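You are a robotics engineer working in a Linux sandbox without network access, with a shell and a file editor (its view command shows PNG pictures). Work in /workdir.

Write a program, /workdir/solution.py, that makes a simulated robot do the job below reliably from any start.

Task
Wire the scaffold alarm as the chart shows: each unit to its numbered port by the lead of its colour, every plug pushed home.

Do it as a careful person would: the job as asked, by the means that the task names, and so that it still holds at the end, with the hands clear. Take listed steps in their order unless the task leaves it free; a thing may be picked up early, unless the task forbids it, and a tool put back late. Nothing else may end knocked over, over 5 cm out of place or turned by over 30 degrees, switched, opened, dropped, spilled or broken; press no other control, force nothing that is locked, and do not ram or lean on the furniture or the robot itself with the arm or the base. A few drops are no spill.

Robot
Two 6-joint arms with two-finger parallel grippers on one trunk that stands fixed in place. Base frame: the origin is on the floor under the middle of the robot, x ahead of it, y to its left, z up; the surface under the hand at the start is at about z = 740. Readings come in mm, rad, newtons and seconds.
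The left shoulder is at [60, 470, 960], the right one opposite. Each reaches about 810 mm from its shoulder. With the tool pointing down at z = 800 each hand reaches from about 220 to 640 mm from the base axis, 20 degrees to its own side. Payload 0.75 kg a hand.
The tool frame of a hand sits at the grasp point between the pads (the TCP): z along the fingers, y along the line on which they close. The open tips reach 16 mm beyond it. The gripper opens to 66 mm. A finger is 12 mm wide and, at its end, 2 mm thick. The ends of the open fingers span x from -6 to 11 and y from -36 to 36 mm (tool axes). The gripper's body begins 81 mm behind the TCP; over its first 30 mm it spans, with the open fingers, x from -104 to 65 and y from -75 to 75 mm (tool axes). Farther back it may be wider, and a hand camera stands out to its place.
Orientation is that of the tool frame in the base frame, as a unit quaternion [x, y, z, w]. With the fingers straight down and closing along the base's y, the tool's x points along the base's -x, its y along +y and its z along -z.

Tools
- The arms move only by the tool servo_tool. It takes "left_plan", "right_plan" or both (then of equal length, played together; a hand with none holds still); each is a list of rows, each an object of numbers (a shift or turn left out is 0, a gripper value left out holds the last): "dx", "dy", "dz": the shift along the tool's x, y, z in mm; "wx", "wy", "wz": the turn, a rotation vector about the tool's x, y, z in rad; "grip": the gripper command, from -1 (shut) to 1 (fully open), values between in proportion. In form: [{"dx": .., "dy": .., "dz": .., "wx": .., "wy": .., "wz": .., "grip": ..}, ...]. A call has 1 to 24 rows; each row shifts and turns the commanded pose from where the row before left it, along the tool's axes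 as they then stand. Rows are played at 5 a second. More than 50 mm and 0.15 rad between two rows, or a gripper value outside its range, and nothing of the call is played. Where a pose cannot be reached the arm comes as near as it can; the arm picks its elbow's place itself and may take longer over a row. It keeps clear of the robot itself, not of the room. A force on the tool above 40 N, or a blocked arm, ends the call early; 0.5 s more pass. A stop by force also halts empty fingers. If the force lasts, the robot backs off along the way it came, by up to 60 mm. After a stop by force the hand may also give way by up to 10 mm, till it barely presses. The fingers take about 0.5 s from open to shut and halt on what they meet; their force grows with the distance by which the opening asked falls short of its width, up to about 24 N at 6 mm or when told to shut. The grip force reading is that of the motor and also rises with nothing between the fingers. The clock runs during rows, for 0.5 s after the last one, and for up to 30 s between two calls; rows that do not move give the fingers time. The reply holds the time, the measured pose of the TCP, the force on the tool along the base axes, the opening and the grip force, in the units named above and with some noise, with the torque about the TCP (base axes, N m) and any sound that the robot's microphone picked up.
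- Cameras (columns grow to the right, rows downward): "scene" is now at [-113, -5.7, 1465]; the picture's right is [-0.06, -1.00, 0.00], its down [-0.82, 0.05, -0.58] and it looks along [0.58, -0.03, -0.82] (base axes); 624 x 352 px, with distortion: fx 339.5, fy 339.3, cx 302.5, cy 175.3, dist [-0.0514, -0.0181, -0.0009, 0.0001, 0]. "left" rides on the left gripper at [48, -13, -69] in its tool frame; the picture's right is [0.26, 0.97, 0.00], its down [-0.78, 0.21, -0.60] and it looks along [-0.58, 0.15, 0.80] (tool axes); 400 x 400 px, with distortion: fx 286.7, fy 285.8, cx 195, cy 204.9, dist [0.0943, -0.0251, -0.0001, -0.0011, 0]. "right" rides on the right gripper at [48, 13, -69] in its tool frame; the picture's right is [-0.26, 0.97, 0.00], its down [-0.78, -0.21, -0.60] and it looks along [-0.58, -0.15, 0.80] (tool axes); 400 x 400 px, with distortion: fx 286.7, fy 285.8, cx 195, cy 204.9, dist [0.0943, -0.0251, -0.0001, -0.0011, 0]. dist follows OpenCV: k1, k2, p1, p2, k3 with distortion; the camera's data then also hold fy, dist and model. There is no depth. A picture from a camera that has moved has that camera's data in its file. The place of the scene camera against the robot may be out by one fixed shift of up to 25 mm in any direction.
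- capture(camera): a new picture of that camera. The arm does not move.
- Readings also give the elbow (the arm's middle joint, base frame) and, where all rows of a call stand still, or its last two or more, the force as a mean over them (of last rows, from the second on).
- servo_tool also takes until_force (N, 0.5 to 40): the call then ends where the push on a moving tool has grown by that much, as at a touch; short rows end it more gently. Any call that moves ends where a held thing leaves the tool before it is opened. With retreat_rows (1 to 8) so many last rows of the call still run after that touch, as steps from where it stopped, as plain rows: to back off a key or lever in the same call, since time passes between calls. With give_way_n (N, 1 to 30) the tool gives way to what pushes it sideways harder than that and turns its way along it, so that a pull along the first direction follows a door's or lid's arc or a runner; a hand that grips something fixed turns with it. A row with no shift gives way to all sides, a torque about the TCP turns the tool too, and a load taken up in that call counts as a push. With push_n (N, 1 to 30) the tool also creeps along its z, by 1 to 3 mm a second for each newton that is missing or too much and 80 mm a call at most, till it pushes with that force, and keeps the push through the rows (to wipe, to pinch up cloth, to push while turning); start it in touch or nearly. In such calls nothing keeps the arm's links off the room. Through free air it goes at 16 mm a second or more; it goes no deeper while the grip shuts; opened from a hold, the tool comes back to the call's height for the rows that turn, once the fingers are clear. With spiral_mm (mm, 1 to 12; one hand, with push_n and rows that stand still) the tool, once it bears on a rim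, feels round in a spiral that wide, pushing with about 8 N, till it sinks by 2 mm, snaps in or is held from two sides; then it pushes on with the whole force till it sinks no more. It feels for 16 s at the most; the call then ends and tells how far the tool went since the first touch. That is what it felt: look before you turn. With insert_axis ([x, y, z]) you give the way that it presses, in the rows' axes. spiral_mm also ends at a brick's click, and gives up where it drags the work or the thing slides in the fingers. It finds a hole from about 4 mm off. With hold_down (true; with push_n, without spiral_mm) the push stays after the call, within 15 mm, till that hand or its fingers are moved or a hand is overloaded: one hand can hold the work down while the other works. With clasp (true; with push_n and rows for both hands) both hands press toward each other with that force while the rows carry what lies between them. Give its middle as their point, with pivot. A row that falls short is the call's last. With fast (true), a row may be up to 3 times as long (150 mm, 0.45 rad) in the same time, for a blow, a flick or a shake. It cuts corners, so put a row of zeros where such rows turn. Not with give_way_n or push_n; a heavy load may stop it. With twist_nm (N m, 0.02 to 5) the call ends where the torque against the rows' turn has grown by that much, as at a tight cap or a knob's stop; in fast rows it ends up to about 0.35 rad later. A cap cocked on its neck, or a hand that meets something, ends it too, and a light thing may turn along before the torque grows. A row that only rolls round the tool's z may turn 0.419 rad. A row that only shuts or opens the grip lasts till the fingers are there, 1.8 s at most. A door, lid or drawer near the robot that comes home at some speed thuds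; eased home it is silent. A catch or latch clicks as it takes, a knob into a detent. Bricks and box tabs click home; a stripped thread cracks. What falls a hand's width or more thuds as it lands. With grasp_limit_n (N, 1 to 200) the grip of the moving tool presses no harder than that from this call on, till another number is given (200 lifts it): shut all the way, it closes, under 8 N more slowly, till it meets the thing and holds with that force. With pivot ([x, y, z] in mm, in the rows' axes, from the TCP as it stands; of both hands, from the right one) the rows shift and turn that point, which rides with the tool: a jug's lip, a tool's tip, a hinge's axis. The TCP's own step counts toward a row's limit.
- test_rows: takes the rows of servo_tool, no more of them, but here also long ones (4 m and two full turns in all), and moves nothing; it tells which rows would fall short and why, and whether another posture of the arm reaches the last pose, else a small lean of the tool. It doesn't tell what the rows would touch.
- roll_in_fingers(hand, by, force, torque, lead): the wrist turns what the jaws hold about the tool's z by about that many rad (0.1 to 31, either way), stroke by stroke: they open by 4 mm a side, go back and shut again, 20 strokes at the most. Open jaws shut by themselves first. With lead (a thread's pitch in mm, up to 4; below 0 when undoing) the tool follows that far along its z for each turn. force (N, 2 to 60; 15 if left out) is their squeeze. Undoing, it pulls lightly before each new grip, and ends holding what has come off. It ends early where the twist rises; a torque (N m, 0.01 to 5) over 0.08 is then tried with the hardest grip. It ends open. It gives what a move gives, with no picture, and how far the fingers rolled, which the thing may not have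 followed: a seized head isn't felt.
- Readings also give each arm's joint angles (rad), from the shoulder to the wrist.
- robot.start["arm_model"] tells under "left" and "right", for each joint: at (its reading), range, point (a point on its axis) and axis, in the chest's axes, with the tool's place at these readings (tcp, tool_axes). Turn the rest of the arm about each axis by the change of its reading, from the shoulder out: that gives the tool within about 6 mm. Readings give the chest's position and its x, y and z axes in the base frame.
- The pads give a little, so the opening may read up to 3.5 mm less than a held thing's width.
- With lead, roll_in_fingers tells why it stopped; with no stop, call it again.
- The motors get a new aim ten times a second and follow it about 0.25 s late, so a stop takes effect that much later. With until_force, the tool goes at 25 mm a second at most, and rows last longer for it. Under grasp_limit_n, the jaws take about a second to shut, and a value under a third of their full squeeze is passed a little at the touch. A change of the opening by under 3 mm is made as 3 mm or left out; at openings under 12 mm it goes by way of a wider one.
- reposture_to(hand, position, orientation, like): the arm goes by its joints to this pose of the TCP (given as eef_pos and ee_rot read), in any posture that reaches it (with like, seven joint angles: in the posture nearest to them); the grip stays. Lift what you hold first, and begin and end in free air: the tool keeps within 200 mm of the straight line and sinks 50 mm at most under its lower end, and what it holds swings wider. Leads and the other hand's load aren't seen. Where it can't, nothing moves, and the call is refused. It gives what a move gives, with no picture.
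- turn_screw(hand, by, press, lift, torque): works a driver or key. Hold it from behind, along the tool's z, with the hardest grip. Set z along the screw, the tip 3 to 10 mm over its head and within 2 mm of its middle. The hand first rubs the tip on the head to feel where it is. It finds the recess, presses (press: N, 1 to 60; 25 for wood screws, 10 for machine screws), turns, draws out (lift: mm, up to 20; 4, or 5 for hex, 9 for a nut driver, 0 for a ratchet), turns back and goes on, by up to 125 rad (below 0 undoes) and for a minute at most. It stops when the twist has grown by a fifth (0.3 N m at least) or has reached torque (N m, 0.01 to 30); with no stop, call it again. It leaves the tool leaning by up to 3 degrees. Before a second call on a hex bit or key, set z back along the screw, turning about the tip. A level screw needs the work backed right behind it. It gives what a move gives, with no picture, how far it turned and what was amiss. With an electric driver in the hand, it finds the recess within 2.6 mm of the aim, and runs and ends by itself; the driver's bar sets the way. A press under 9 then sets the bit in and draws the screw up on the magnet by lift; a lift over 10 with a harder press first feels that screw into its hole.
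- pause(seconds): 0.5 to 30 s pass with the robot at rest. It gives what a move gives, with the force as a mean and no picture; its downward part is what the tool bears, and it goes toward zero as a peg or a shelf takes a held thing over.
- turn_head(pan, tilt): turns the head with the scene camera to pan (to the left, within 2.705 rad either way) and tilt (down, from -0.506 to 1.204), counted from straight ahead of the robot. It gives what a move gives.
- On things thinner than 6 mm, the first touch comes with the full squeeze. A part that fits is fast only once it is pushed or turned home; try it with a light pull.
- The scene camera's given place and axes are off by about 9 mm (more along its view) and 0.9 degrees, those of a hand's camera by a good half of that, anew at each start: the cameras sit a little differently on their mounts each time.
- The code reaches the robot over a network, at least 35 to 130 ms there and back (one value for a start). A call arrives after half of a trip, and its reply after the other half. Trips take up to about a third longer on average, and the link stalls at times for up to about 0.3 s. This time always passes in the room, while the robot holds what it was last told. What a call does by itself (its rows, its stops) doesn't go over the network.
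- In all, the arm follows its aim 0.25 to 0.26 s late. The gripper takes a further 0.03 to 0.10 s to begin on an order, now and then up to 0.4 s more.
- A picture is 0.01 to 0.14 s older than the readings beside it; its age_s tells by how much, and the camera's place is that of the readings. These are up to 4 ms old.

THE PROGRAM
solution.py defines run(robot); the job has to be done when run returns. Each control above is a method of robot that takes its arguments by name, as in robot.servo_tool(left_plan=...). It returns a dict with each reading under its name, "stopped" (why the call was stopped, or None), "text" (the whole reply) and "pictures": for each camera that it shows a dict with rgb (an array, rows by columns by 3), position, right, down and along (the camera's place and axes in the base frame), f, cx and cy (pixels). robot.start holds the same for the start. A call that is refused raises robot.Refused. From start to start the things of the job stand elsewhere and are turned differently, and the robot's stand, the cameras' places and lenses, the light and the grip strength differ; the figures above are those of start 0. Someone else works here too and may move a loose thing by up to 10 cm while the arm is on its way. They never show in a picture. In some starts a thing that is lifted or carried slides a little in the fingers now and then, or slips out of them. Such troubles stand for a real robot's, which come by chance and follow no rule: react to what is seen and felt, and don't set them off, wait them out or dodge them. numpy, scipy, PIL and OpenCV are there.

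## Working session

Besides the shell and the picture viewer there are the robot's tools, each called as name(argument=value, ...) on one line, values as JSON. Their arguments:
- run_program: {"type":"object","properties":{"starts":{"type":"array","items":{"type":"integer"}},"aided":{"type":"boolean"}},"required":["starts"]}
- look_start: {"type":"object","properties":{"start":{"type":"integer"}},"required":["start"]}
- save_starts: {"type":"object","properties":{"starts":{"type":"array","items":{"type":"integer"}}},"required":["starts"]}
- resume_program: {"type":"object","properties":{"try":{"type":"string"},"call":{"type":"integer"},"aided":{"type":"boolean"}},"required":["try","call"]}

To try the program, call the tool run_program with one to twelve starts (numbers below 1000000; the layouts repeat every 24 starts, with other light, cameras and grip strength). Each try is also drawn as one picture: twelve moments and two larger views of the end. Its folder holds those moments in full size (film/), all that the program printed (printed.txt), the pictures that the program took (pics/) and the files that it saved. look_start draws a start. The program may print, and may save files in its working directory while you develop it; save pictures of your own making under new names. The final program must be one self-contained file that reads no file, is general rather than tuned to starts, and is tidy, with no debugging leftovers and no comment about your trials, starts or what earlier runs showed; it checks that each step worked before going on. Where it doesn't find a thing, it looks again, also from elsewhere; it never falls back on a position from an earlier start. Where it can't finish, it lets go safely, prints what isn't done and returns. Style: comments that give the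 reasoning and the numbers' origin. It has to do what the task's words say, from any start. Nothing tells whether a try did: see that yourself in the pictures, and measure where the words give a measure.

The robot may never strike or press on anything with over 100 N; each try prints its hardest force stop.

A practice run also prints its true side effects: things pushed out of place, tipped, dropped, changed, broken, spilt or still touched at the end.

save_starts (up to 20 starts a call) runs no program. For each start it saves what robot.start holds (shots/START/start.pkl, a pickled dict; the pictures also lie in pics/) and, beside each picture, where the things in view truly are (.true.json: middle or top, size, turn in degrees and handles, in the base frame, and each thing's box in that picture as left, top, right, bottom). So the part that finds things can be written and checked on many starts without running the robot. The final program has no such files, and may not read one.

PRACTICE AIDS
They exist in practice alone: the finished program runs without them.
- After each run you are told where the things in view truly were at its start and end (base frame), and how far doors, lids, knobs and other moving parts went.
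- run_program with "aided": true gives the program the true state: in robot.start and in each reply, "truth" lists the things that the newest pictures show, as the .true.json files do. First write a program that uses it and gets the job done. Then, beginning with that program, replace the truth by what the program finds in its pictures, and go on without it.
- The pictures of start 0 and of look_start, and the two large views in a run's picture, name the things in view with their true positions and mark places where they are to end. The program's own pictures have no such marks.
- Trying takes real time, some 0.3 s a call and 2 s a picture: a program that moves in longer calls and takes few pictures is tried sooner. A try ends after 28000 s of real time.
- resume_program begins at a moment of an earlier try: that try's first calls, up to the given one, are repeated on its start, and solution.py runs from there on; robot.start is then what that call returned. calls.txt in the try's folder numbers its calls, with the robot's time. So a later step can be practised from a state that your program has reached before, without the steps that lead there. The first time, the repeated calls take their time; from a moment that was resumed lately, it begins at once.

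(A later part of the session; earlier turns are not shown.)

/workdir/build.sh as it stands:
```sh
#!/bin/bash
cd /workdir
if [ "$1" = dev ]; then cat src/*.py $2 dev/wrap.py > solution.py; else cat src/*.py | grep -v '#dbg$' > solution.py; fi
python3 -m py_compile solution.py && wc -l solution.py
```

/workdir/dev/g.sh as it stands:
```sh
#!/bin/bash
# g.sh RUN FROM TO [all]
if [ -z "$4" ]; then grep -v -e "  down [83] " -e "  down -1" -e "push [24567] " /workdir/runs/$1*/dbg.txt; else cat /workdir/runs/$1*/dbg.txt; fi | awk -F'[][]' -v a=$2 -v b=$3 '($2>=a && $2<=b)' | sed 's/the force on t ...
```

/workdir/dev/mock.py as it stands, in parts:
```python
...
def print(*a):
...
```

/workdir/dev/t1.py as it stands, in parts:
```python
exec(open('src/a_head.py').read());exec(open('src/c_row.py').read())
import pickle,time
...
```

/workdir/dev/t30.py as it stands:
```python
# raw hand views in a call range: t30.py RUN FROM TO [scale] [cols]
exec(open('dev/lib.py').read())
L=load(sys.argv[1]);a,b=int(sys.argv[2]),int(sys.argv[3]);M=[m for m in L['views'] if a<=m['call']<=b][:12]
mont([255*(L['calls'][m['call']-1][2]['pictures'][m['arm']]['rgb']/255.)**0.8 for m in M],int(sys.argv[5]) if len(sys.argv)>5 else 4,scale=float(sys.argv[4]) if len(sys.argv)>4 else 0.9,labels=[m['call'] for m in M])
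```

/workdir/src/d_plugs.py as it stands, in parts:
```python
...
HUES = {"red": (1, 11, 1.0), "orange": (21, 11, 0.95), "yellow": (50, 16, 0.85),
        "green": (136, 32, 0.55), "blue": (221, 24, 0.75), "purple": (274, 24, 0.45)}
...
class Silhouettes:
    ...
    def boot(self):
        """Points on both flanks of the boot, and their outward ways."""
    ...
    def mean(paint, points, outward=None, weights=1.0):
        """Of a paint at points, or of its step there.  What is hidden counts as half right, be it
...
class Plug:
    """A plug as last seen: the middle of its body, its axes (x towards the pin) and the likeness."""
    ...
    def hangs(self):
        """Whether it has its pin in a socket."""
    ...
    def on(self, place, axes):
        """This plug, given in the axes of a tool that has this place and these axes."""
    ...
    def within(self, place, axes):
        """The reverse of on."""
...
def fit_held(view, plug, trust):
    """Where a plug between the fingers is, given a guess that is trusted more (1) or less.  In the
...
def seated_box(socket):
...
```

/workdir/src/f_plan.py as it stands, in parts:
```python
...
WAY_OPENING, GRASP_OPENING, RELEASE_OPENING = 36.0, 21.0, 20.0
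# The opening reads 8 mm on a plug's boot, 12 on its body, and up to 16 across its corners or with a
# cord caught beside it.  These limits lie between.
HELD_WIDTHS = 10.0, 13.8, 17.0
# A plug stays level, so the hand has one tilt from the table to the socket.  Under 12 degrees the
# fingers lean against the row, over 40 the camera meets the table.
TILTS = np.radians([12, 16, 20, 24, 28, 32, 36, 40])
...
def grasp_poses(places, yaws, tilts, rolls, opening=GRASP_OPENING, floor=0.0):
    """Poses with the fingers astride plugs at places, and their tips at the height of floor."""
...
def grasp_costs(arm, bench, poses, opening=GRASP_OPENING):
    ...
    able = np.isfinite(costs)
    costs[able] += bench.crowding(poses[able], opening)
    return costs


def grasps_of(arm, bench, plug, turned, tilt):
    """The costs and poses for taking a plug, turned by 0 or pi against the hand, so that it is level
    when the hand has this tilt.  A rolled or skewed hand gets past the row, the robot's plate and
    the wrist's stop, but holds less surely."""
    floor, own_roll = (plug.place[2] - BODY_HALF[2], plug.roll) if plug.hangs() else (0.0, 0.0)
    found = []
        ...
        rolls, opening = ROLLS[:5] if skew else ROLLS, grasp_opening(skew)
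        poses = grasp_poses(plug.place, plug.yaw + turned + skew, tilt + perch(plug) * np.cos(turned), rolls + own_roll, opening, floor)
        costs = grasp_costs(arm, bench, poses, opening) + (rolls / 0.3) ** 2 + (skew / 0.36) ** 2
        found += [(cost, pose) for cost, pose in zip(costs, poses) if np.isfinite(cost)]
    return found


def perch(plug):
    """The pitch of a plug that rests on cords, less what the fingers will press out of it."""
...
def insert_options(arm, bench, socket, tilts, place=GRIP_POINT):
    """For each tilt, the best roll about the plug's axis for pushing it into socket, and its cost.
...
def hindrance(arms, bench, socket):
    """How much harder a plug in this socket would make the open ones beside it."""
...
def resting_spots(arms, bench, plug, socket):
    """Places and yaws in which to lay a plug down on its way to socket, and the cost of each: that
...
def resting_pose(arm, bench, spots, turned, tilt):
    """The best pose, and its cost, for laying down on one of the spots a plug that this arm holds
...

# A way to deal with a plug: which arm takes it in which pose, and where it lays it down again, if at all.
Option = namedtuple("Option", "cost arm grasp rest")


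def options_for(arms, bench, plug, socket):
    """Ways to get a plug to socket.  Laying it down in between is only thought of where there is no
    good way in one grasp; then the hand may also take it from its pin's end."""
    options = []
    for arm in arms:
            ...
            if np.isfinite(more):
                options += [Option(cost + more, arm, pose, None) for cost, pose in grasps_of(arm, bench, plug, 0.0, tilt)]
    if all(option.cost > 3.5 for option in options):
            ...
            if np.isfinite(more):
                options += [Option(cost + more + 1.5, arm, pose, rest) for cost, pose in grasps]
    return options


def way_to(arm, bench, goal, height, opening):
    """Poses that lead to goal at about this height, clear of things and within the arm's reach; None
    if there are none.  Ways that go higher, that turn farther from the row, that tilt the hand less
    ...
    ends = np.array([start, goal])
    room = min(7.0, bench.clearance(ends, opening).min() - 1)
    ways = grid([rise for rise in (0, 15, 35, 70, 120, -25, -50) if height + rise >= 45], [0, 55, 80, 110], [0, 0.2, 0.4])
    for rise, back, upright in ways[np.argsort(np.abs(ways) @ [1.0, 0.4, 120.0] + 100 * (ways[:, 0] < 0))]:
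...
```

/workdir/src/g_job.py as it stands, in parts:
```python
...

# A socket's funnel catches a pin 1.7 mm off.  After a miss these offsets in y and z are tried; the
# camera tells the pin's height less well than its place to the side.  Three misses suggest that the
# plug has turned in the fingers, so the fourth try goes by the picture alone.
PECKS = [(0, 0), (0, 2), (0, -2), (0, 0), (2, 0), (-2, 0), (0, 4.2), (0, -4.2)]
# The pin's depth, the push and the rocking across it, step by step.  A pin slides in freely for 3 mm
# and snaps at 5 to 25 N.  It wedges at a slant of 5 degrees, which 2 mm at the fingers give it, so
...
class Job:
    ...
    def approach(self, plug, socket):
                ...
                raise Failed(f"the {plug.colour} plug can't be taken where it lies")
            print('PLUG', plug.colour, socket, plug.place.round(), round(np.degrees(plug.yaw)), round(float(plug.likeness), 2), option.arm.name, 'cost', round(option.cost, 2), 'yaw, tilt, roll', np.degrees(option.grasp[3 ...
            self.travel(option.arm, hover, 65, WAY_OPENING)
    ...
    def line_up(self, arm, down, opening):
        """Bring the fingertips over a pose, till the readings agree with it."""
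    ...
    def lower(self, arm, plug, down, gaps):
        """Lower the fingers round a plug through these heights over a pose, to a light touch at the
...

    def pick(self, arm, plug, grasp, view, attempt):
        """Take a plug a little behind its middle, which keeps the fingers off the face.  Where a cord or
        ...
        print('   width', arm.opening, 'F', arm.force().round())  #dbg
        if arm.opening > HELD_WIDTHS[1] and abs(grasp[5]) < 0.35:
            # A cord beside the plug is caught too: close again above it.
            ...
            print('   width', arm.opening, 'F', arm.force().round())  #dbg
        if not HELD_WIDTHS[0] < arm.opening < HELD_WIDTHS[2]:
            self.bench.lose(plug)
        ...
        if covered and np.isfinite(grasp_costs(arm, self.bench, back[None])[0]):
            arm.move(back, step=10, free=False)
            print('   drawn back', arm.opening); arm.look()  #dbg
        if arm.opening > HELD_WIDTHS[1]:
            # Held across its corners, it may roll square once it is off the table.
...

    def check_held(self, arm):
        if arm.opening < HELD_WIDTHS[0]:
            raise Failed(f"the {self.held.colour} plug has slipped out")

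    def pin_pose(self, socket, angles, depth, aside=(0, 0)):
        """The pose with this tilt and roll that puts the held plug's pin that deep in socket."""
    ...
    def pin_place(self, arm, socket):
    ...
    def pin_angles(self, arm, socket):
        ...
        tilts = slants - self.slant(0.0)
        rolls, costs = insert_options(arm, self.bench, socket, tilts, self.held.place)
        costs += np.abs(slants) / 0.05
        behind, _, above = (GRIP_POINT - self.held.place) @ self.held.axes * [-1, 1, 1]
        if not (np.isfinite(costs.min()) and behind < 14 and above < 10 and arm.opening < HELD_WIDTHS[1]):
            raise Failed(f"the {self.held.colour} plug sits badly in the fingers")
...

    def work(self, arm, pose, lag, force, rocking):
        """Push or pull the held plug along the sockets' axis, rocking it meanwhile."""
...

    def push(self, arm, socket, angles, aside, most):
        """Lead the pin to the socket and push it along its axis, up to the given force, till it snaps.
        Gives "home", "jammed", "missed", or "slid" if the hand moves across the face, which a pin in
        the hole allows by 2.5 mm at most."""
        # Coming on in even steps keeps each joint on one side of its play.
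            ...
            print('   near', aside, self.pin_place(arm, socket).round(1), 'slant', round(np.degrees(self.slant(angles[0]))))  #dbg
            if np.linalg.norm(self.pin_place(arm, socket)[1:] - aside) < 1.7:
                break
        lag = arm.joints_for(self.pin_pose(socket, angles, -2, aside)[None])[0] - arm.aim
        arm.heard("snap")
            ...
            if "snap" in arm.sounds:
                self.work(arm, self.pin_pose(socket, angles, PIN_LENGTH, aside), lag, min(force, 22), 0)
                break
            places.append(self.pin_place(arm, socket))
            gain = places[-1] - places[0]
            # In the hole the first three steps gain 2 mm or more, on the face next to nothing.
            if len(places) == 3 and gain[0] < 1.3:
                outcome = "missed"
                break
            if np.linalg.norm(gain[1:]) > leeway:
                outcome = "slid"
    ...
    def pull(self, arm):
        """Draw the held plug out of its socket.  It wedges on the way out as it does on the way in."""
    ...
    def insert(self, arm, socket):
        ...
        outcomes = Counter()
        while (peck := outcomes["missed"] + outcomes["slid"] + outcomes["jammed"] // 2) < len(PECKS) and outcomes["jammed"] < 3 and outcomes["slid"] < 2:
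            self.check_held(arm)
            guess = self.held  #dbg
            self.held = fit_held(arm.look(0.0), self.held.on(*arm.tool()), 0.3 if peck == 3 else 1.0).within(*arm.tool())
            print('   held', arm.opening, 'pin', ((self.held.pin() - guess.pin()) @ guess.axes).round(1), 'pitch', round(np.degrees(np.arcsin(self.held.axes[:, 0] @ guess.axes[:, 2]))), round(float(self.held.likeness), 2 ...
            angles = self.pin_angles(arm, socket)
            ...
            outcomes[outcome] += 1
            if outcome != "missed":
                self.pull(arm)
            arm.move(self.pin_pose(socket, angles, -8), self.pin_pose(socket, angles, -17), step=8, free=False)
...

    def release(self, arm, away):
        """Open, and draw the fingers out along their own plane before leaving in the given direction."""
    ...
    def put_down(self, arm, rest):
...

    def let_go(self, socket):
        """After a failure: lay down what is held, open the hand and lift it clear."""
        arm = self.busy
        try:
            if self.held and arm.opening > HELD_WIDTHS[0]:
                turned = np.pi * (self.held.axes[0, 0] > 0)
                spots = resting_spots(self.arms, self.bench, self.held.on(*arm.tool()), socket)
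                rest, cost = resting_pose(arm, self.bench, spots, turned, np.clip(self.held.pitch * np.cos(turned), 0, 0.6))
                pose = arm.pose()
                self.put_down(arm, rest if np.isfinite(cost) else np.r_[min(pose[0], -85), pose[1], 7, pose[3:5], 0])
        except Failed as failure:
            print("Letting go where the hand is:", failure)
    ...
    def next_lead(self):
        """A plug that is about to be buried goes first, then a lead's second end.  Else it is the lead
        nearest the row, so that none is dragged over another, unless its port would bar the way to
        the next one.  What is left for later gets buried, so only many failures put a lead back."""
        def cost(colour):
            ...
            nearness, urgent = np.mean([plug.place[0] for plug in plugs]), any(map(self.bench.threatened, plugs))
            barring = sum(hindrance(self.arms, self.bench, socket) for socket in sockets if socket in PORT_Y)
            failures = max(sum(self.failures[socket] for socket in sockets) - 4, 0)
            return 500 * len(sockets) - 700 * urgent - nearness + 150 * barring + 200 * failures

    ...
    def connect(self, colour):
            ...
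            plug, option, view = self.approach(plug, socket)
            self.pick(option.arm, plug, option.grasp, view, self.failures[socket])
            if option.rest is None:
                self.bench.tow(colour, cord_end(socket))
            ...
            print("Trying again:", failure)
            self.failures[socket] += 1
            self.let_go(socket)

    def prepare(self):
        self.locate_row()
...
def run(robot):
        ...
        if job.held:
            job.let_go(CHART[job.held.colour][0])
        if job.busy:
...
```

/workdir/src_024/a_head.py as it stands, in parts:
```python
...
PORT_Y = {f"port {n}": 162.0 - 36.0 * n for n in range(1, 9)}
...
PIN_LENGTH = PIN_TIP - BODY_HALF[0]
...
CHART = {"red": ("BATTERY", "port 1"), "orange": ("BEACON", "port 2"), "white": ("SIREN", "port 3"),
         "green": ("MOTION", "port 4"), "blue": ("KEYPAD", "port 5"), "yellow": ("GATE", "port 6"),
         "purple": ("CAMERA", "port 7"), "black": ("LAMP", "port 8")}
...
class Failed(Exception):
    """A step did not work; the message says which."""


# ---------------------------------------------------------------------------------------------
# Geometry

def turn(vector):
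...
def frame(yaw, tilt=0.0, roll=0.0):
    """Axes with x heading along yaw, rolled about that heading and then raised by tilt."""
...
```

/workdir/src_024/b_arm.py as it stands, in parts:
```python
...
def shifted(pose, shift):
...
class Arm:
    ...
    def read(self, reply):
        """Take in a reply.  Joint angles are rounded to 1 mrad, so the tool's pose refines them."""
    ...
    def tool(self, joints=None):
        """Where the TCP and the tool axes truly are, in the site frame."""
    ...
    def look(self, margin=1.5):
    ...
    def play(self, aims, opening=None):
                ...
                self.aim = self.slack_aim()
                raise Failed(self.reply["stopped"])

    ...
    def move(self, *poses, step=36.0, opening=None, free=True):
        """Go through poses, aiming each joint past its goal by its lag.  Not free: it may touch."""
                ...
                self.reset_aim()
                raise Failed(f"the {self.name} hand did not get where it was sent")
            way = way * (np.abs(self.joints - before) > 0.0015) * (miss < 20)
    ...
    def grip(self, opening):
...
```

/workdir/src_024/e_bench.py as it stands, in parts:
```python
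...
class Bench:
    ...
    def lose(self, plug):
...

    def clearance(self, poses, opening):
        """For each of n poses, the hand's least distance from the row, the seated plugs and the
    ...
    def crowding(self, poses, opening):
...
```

```bash
cd /workdir && python3 - <<'E'
import re
def sub(f,a,b):
    s=open('src/'+f).read()
    assert s.count(a)==1,(f,a,s.count(a))
    open('src/'+f,'w').write(s.replace(a,b))

# --- head / arm
sub('a_head.py','''    """A step did not work; the message says which."""
''','''    """A step did not work; the message says which."""


class Hindered(Failed):
    """Something held a hand back."""
''')
sub('b_arm.py','raise Failed(self.reply["stopped"])','raise Hindered(self.reply["stopped"])')
sub('b_arm.py','raise Failed(f"the {self.name} hand did not get','raise Hindered(f"the {self.name} hand did not get')

# --- bench
sub('e_bench.py','''    def clearance(self, poses, opening):''','''    def overhangs(self, socket):
        """Whether a plug in this socket would stand over another lead's loose plug, or within a hand's half width of it."""
        plugs = [plug for colour in CHART if socket not in CHART[colour] for plug in self.loose[colour] + self.traces[colour]]
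        return any(np.linalg.norm((plug.place - np.mean(seated_box(socket), axis=0))[:2]) < 55 for plug in plugs)

    def clearance(self, poses, opening):''')

# --- plan
sub('f_plan.py','''# The opening reads 8 mm on a plug's boot, 12 on its body, and up to 16 across its corners or with a
# cord caught beside it.  These limits lie between.
HELD_WIDTHS = 10.0, 13.8, 17.0
''','''# The opening reads 8 mm on a plug's boot, 11.7 to 12.2 on its body, and up to 16 across its corners
# or with a cord caught beside it.  These limits lie between.
NARROWEST_HOLD, CLEAN_HOLD, SQUARE_HOLD, WIDEST_HOLD = 10.0, 12.6, 13.8, 17.0
''')
sub('f_plan.py','''    costs[able] += bench.crowding(poses[able], opening)
    return costs


def grasps_of''','''    costs[able] += bench.crowding(poses[able], opening)
    # Near the row, the way down leads past the seated plugs.
    for height in (15, 30):
        near = np.isfinite(costs) & (poses[:, 0] > -90)
        costs[near] += np.where(bench.clearance(shifted(poses[near], height * Z), opening) < 3, np.inf, 0)
    return costs


def grasps_of''')
sub('f_plan.py','''        poses = grasp_poses(plug.place, plug.yaw + turned + skew, tilt + perch(plug) * np.cos(turned), rolls + own_roll, opening, floor)
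''','''        # Under a hanging plug there is no table that would stop the lower finger of a rolled hand.
        poses = grasp_poses(plug.place, plug.yaw + turned + skew, tilt + perch(plug) * np.cos(turned), rolls + own_roll,
                            0.0 if plug.hangs() else opening, floor)
''')
sub('f_plan.py','''# A way to deal with a plug: which arm takes it in which pose, and where it lays it down again, if at all.
Option = namedtuple("Option", "cost arm grasp rest")
''','''# A way to deal with a plug: which arm takes it in which pose, where it lays it down again, if at all,
# and whether it merely drags it by its cord.
Option = namedtuple("Option", "cost arm grasp rest drag", defaults=(None, False))
''')
sub('f_plan.py','''    good way in one grasp; then the hand may also take it from its pin's end."""''','''    good way in one grasp; then the hand may also take it from its pin's end.  The last resort is its
    cord, which runs straight for some 20 mm behind the boot."""''')
sub('f_plan.py','Option(cost + more, arm, pose, None)','Option(cost + more, arm, pose)')
sub('f_plan.py','''                options += [Option(cost + more + 1.5, arm, pose, rest) for cost, pose in grasps]
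''','''                options += [Option(cost + more + 1.5, arm, pose, rest) for cost, pose in grasps]
    if all(option.cost > 7 for option in options) and not plug.hangs():
        for arm, turned, tilt, behind in product(arms, (0.0, np.pi), (0.0, *TILTS[::2]), (28, 42)):
            cord = Plug(plug.colour, plug.place - behind * frame(plug.yaw)[:, 0], frame(plug.yaw))
            options += [Option(cost + 4 + behind / 14, arm, pose, drag=True) for cost, pose in grasps_of(arm, bench, cord, turned, tilt)]
''')
sub('f_plan.py','''    room = min(7.0, bench.clearance(ends, opening).min() - 1)
''','''    # Where the ends are tight, or the passage over them, the rest of the way may be as tight.
    passage = max(min(bench.clearance(shifted(ends, height * Z), opening).min() for height in (15, 30)), 2.0)
    room = min(8.0, bench.clearance(ends, opening).min(), passage) - 1
''')

# --- job
f='g_job.py'
sub(f,'''# A socket's funnel catches a pin 1.7 mm off.  After a miss these offsets in y and z are tried; the
# camera tells the pin's height less well than its place to the side.  Three misses suggest that the
# plug has turned in the fingers, so the fourth try goes by the picture alone.
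PECKS = [(0, 0), (0, 2), (0, -2), (0, 0), (2, 0), (-2, 0), (0, 4.2), (0, -4.2)]
''','''# A socket's funnel catches a pin 1.7 mm off.  These offsets in y and z are tried in turn: the camera
# tells the pin's height less well than its place to the side, and the soft arm leaves it 1 mm low.
PECKS = [(0, 1), (0, 3), (0, -1), (0, 1), (2, 1), (-2, 1), (0, 5), (0, -3)]
''')
sub(f,'''    def pick(self, arm, plug, grasp, view, attempt):''','''    def drag(self, arm, plug, grasp):
        """Take a plug by its cord, and draw it along the table towards the open middle."""
        self.line_up(arm, grasp, GRASP_OPENING + 4)
        self.lower(arm, plug, grasp, (8, 3, -1, -4))
        arm.grip(0.0)
        shift = np.clip([-120 - grasp[0], np.clip(grasp[1], -480, 480) - grasp[1], 4], -70, 70)
        self.bench.lose(plug)
        arm.move(shifted(grasp, shift), step=15, free=False)
        print('   dragged', arm.opening, shift); arm.look()  #dbg
        plug.place = plug.place + shift
        self.release(arm, 0 * X)

    def pick(self, arm, plug, grasp, view, attempt):''')
sub(f,'if arm.opening > HELD_WIDTHS[1] and abs(grasp[5]) < 0.35:','if arm.opening > CLEAN_HOLD and abs(grasp[5]) < 0.35:')
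sub(f,'if not HELD_WIDTHS[0] < arm.opening < HELD_WIDTHS[2]:','if not NARROWEST_HOLD < arm.opening < WIDEST_HOLD:')
sub(f,'''            arm.move(back, step=10, free=False)
            print('   drawn back', arm.opening); arm.look()  #dbg
        if arm.opening > HELD_WIDTHS[1]:''','''            width = arm.opening
            arm.move(back, step=10, free=False)
            print('   drawn back', arm.opening); arm.look()  #dbg
            if arm.opening > max(width + 0.5, CLEAN_HOLD):
                self.release(arm, 0 * X)
                raise Failed(f"a cord has got between the fingers and the {plug.colour} plug")
        if arm.opening > SQUARE_HOLD:''')
sub(f,'if arm.opening < HELD_WIDTHS[0]:','if arm.opening < NARROWEST_HOLD:')
sub(f,'''        rolls, costs = insert_options(arm, self.bench, socket, tilts, self.held.place)
''','''        # The fingers may come 2.5 mm nearer to the face than was planned, when the hold was still unknown.
        rolls, costs = insert_options(arm, self.bench, socket, tilts, self.held.place + 2.5 * self.held.axes[:, 0])
''')
sub(f,'arm.opening < HELD_WIDTHS[1]):','arm.opening < SQUARE_HOLD):')
sub(f,'''    def push(self, arm, socket, angles, aside, most):
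        """Lead the pin to the socket and push it along its axis, up to the given force, till it snaps.
        Gives "home", "jammed", "missed", or "slid" if the hand moves across the face, which a pin in
        the hole allows by 2.5 mm at most."""''','''    def learn_from_touch(self, arm, socket):
        """The pin is on the face.  A picture tells a plug's direction much better than its distance,
        so what is believed of the held one is moved along the line of sight till it agrees."""
        sight = self.held.place - arm.mount[0]
        self.held = self.held.on(sight * (0.7 - self.pin_place(arm, socket)[0]) / (arm.tool()[1] @ sight)[0], np.eye(3))

    def push(self, arm, socket, angles, aside, most):
        """Lead the pin to the socket and push it along its axis, up to the given force, till it snaps.
        Gives "home", "jammed", "missed", "misjudged" if the face is met much too early or too late, or
        "slid" if the hand moves across it, which a pin in the hole allows by 2.5 mm at most."""''')
sub(f,'''            if np.linalg.norm(self.pin_place(arm, socket)[1:] - aside) < 1.7:
                break
''','''            near = self.pin_place(arm, socket)
            if np.linalg.norm(near[1:] - aside) < 1.7 or near[0] < -4.5:
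                break
''')
sub(f,'''                self.work(arm, self.pin_pose(socket, angles, PIN_LENGTH, aside), lag, min(force, 22), 0)
                break
''','''                if not arm.reply["stopped"]:
                    self.work(arm, self.pin_pose(socket, angles, PIN_LENGTH, aside), lag, min(force, 22), 0)
                break
''')
sub(f,'''            # In the hole the first three steps gain 2 mm or more, on the face next to nothing.
            if len(places) == 3 and gain[0] < 1.3:
                outcome = "missed"
                break
''','''            # In the hole the first three steps gain 2 to 5 mm, on the face next to nothing.
            if len(places) == 3 and (gain[0] < 1.3 or places[-1][0] > PIN_LENGTH - 0.5):
                outcome = "missed" if -2 < places[-1][0] < 6 else "misjudged"
                if outcome == "misjudged":
                    self.learn_from_touch(arm, socket)
                break
''')
sub(f,'''        while (peck := outcomes["missed"] + outcomes["slid"] + outcomes["jammed"] // 2) < len(PECKS) and outcomes["jammed"] < 3 and outcomes["slid"] < 2:
            self.check_held(arm)
            guess = self.held  #dbg
            self.held = fit_held(arm.look(0.0), self.held.on(*arm.tool()), 0.3 if peck == 3 else 1.0).within(*arm.tool())
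''','''        while outcomes["jammed"] < 3 and outcomes["misjudged"] < 3 and outcomes["slid"] < 2:
            peck = outcomes["missed"] + outcomes["slid"] + outcomes["jammed"] // 2
            if peck >= len(PECKS):
                break
            self.check_held(arm)
            guess = self.held  #dbg
            # Three misses suggest that the plug has turned in the fingers; a coloured one shows that plainly.
            trust = 0.3 if peck == 3 and self.held.colour in HUES else 1.0
            self.held = fit_held(arm.look(0.0), self.held.on(*arm.tool()), trust).within(*arm.tool())
''')
sub(f,'''            if outcome != "missed":
                self.pull(arm)''','''            if outcome in ("jammed", "slid"):
                self.pull(arm)''')
sub(f,'''    def let_go(self, socket):
        """After a failure: lay down what is held, open the hand and lift it clear."""
        arm = self.busy
        try:
            if self.held and arm.opening > HELD_WIDTHS[0]:
                turned = np.pi * (self.held.axes[0, 0] > 0)
                spots = resting_spots(self.arms, self.bench, self.held.on(*arm.tool()), socket)
                rest, cost = resting_pose(arm, self.bench, spots, turned, np.clip(self.held.pitch * np.cos(turned), 0, 0.6))
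                pose = arm.pose()
                self.put_down(arm, rest if np.isfinite(cost) else np.r_[min(pose[0], -85), pose[1], 7, pose[3:5], 0])
''','''    def let_go(self, socket=None):
        """After a failure: lay down what is held, on its way to socket or else where it is, open the
        hand and lift it clear."""
        arm = self.busy
        try:
            if self.held and arm.opening > NARROWEST_HOLD:
                pose, turned = arm.pose(), np.pi * (self.held.axes[0, 0] > 0)
                rest = np.r_[min(pose[0], -85), pose[1], 7, pose[3:5], 0]
                if socket:
                    spots = resting_spots(self.arms, self.bench, self.held.on(*arm.tool()), socket)
                    better, cost = resting_pose(arm, self.bench, spots, turned, np.clip(self.held.pitch * np.cos(turned), 0, 0.6))
                    rest = better if np.isfinite(cost) else rest
                self.put_down(arm, rest)
''')
sub(f,'''        nearest the row, so that none is dragged over another, unless its port would bar the way to
        the next one.  What is left for later gets buried, so only many failures put a lead back."""''','''        nearest the row, so that none is dragged over another, unless it would bar the way to the next
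        port or to a loose plug.  What is left for later gets buried, so only many failures put a lead back."""''')
sub(f,'''            barring = sum(hindrance(self.arms, self.bench, socket) for socket in sockets if socket in PORT_Y)
''','''            barring = sum(hindrance(self.arms, self.bench, socket) for socket in sockets if socket in PORT_Y)
            barring += 6 * any(map(self.bench.overhangs, sockets))
''')
sub(f,'''            self.pick(option.arm, plug, option.grasp, view, self.failures[socket])
''','''            if option.drag:
                self.failures[socket] += 1
                return self.drag(option.arm, plug, option.grasp)
            self.pick(option.arm, plug, option.grasp, view, self.failures[socket])
''')
sub(f,'''            self.failures[socket] += 1
            self.let_go(socket)
''','''            self.failures[socket] += 1
            # A plug that is caught on another cord isn't carried any farther.
            self.let_go(None if isinstance(failure, Hindered) else socket)
''')
sub(f,'job.let_go(CHART[job.held.colour][0])','job.let_go()')
sub(f,"'rest', option.rest)","'rest', option.rest, 'DRAG' * option.drag)")
E
grep -n HELD_WIDTHS src/*.py; ./build.sh dev; time python3 dev/t55.py 024; cat dev/snap.py
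```

```text
1990 solution.py
480  purP purU(1.0) oraP oraU(1.0) blaP blaU yelP yelU redU bluP redP bluU greP greU whiP whiU 9
482  oraU whiP redP whiU oraP redU purP purU(1.0) blaU blaP bluP bluU greP greU yelP yelU 7
485  purP greP oraP greU purU oraU(1.0) redP redU bluP bluU blaU blaP yelP yelU whiP whiU 5
486  purP purU oraP bluP redP blaP bluU oraU redU blaU greP greU yelP yelU whiU whiP 6
488  purU blaP purP(1.0) blaU oraP oraU(1.0) redU redP greP greU bluP bluU yelP yelU whiU whiP 7
489  purP purU(1.0) blaP blaU bluP bluU(2.0) yelP yelU redU redP(1.0) oraP oraU greP greU whiU whiP 8
490  redP redU oraP whiP oraU whiU greP greU(2.0) purP purU(1.0) blaU blaP yelP yelU bluP bluU 8
491  oraP oraU(1.0) purP greP purU blaP blaU greU redU redP bluP bluU whiP whiU yelP yelU 6
492  purP purU(1.0) blaU blaP bluP bluU(2.0) greP greU whiP whiU(2.0) yelP yelU redP oraP oraU redU 9
493  purP greP greU purU oraP oraU(1.0) redU redP blaU blaP bluP bluU yelU yelP whiP whiU 8
494  oraP oraU purP purU(1.0) blaU blaP redU redP bluP bluU yelP yelU whiP whiU greP greU 8
495  purP purU(1.0) oraP oraU(1.0) redP redU blaP blaU yelU yelP greP greU bluP bluU whiU whiP 7
"""usage: snap.py RUN CALL 'code using job' -> solution.py that resumes the job's state after that call"""
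import sys,os,pickle,base64,glob,subprocess,cv2,numpy as np
run,N,code=sys.argv[1],int(sys.argv[2]),sys.argv[3]
d=glob.glob(f'/workdir/runs/{run}*')[0]
cache=f'{d}/snap{N}.pkl'
if not os.path.exists(cache):
    L=pickle.load(open(d+'/log.pkl','rb'))
    for n,k,r in L['calls']:
        for p in (r.get('pictures') or {}).values(): p['rgb']=cv2.imdecode(p['rgb'],1)
    os.chdir('/tmp')
    G={'OFFLINE':True}
    exec(open(d+'/solution.py').read(),G)
    jobs=[];init=G['Job'].__init__
    def grab(s,r): jobs.append(s);init(s,r)
    G['Job'].__init__=grab
    class Stop(BaseException): pass
    aims={}
    class R:
        start=L['start'];i=0
        class Refused(Exception): pass
        def __getattr__(s,n):
            def f(**k):
                if s.i>=N: raise Stop
                m,kk,r=L['calls'][s.i];s.i+=1
                assert m==n,(s.i,m,n)
                for a in jobs[0].arms: aims[a.name]=a.aim.copy()
                return r
            return f
    try: G['run'](R())
    except Stop: pass
    j=jobs[0];P=lambda p:p and (p.colour,p.place,p.axes,float(p.likeness))
    st=dict(L['start']);st['pictures']={k:{**p,'rgb':np.zeros((2,2,3))} for k,p in st['pictures'].items()}
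    S=dict(start=st,cal=j.calibration.values,arms=[(aims[a.name],a.lags,{k:v for k,v in a.reply.items() if k!='pictures'}) for a in j.arms],
           busy=j.busy and j.busy.index,held=P(j.held),seated=j.bench.seated,tried=j.bench.tried,
           loose={c:[P(p) for p in ps] for c,ps in j.bench.loose.items()},traces={c:[P(p) for p in ps] for c,ps in j.bench.traces.items()},
           attempts=j.attempts,failures=j.failures,snaps=getattr(j,'snaps',[24,24,18,24]))
    pickle.dump(S,open(cache,'wb'))
blob=base64.b64encode(open(cache,'rb').read()).decode()
open('/tmp/resume.py','w').write(f'''
import pickle, base64
_S = pickle.loads(base64.b64decode("{blob}"))
def _prepare(job):
    job.calibration.values = _S['cal']
    for arm, (aim, lags, reply) in zip(job.arms, _S['arms']):
        arm.read(reply); arm.aim, arm.lags, arm.sounds = aim, lags, ''
    job.busy = None if _S['busy'] is None else job.arms[_S['busy']]
    job.held = _S['held'] and Plug(*_S['held'])
    job.bench.seated, job.bench.tried, job.attempts, job.failures, _ = _S['seated'], _S['tried'], _S['attempts'], _S['failures'], _S['snaps']
    job.bench.loose = {{c: [Plug(*p) for p in ps] for c, ps in _S['loose'].items()}}
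    job.bench.traces = {{c: [Plug(*p) for p in ps] for c, ps in _S['traces'].items()}}
    arm = job.busy
    globals().update(job=job, arm=arm)
    exec(_CODE, globals())
_CODE = {code!r}
Job.prepare = _prepare
_init = Job.__init__
def _resumed(job, robot):
    robot.start = _S['start']; _init(job, robot)
Job.__init__ = _resumed
''')
subprocess.run(['/workdir/build.sh','dev','/tmp/resume.py'])
real	1m29.764s
user	1m27.032s
sys	0m0.284s
```

```bash
cd /workdir && python3 dev/snap.py 024_start488 159 "
for i in range(4):
    if job.bench.open_sockets('purple'): job.connect('purple')
raise Failed('end')" 2>&1 | tail -3; head -c 300 runs/024_start488/calls.txt; sed -n 158,162p runs/024_start488/calls.txt | cut -c1-100
```

```text
2011 solution.py
[159] cpu 50 pics 33
1 2.8 s servo_tool
2 5.2 s servo_tool
3 6.2 s turn_head
4 6.3 s capture
5 9.0 s servo_tool
6 9.1 s capture
7 13.2 s servo_tool
8 13.2 s capture
9 15.8 s servo_tool
10 15.9 s capture
11 18.5 s servo_tool
12 18.6 s capture
13 21.2 s servo_tool
14 21.2 s capture
15 22.9 s servo_tool
16 22.9 s capture
1158 262.0 s servo_tool
159 262.1 s capture
160 267.3 s servo_tool
161 267.4 s capture
162 269.6 s test_rows
```

resume_program(try="024_start488", call=159)

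```text
start 488: the program ran to its end; ended at 333 s after 43 calls; force stops 3, the hardest at 40 N; side effects: none; picture: runs/025_start488/film.png
truly, at the start (base frame, mm): red lead middle [437.0, 234.0, 743.0]; red plug middle [447.0, 415.0, 746.0], turned -48.0 degrees; red plug middle [426.0, 52.0, 746.0], turned -46.0 degrees; white lead middle [336.0, 204.0, 743.0]; white plug middle [321.0, 386.0, 746.0], turned -40.0 degrees; white plug middle [351.0, 23.0, 746.0], turned -43.0 degrees; orange lead middle [511.0, 292.0, 743.0]; orange plug middle [524.0, 473.0, 746.0], turned -49.0 degrees; orange plug middle [497.0, 110.0, 746.0], turned -50.0 degrees; blue lead middle [385.0, 224.0, 743.0]; blue plug middle [374.0, 406.0, 746.0], turned -41.0 degrees; blue plug middle [395.0, 43.0, 746.0], turned -43.0 degrees; green lead middle [414.0, -306.0, 743.0]; green plug middle [406.0, -124.0, 746.0], turned -42.0 degrees; green plug middle [422.0, -488.0, 746.0], turned -45.0 degrees; purple lead middle [525.0, -171.0, 743.0]
truly, at the end (base frame, mm): red lead middle [437.0, 234.0, 743.0]; red plug middle [447.0, 415.0, 746.0], turned -48.0 degrees; red plug middle [426.0, 52.0, 746.0], turned -46.0 degrees; white lead middle [336.0, 204.0, 743.0]; white plug middle [321.0, 386.0, 746.0], turned -40.0 degrees; white plug middle [351.0, 23.0, 746.0], turned -43.0 degrees; orange lead middle [511.0, 292.0, 743.0]; orange plug middle [524.0, 473.0, 746.0], turned -49.0 degrees; orange plug middle [497.0, 110.0, 746.0], turned -50.0 degrees; blue lead middle [385.0, 224.0, 743.0]; blue plug middle [374.0, 406.0, 746.0], turned -41.0 degrees; blue plug middle [395.0, 43.0, 746.0], turned -43.0 degrees; green lead middle [474.0, -82.0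, 789.0]; green plug middle [536.0, 18.0, 777.0], turned 98.0 degrees; green plug middle [379.0, -200.0, 746.0], turned -46.0 degrees; purple lead middle [445.0, -174.0, 761.0]
[42] Giving up: end
[43] Not done: red into BATTERY, red into port 1, orange into BEACON, orange into port 2, white into SIREN, white i
[43] cpu 13 pics 5
```

```bash
cd /workdir && dev/g.sh 025 0 45 all | cut -c1-140; python3 dev/t30.py 025 0 45 0.9 5
```

```text
[0] PLUG purple port 7 [-20.   7.   6.] 58 0.81 right cost 6.42 ytr [58. 28. -8.] DRAG
[2]    seen [-20.3   5.2   7.1] 54 0.83 [-0.06  0.02  1.  ]
[5]    above 17 [ 0.8  0.5 17. ]
[6]    down 8 [ 0.1 -0.1  8.5] 0
[7]    down 3 [0.6 0.7 3.4] 0
[8]    down -1 [0.7 0.5 1.1] 2
[9]    down -4 [2.  0.4 0.8] 2
[11]    dragged 5.5 [-70.   0.   4.]
[16]    search purple [-90.3   5.2   1.6] 0.62 [([-93.0, 7.0], 66, 0.7)]
[16] PLUG purple port 7 [-93.   7.   6.] 66 0.7 right cost 0.46 ytr [66. 28.  0.] 
[18]    seen [-92.8   6.2   6.6] 64 0.8 [-0.03  0.01  1.  ]
[19]    landing -6.0 21.0
[21]    above 17 [ 0.3 -0.5 17.3]
[22]    down 8 [-0.  -0.7  7.4] 1
[23]    down 3 [ 1.  -1.   3.7] 0
[24]    down -1 [ 0.5 -0.2  0.6] 1
[25]    down -4 [ 2.1 -1.1  0.4] 5
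[26]    width 12.1 F [4. 2. 7.]
[29]    held 12.0 pin [-1.6 -0.5  0.9] pitch 4 0.5 grip [-2.   0.5  5.1]
[32]    near (0, 1) [-2.6 -0.2 -0. ] slant 0
[33]    work 0 0 [  0.8 -90.9  36.7] [-13. -10.   3.]  
[34]    work 3 0 [  2.9 -90.6  36.7] [-16. -10.   4.]  
[35]    work 7 0 [  4.2 -90.7  36.5] [-22. -12.   3.]  
[36]    work 12 0 [  4.6 -90.6  36.5] [-27. -11.   1.]  
[37]    work 18 0 [  5.9 -90.8  36.5] [-27.  -6.   1.]  
[38]    work 22 7 [  8.4 -91.   36.3] [-28.  -3.  -4.] snap 
[39]    work 22 0 [  8.6 -91.1  36.1] [-22.   2.  -1.] snap 
[40]    home [24.  6.]
[42] Giving up: end
[43] Not done: red into BATTERY, red into port 1, orange into BEACON, orange into port 2, white into SIREN, white into port 3, green into MO
[43] cpu 13 pics 5
```

View /workdir/m1.png

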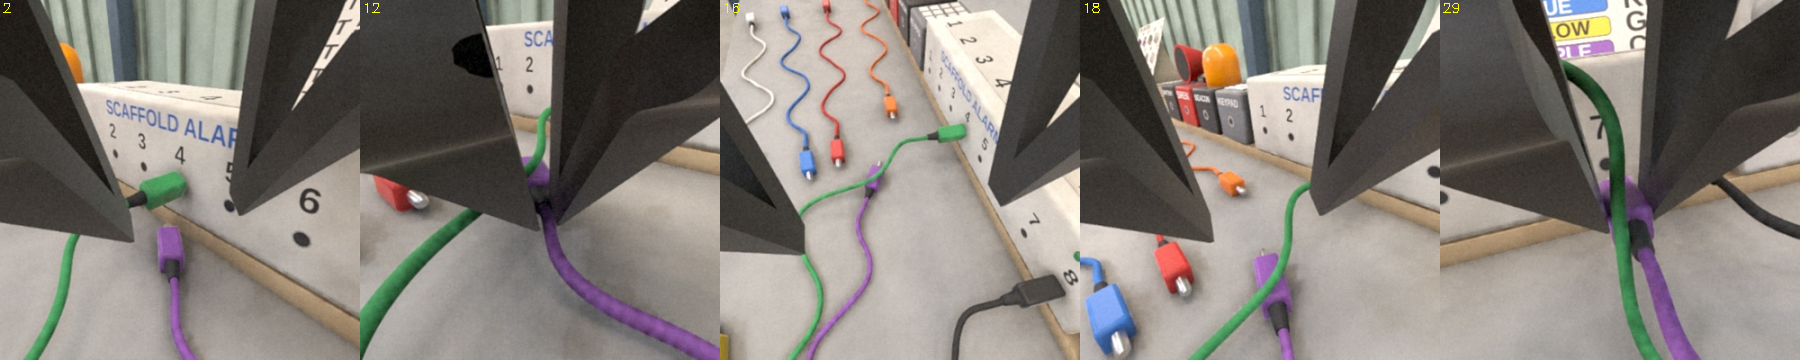

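```bash
cd /workdir && ./build.sh dev && rm -rf src_026 && cp -r src src_026
```

```text
1990 solution.py
```

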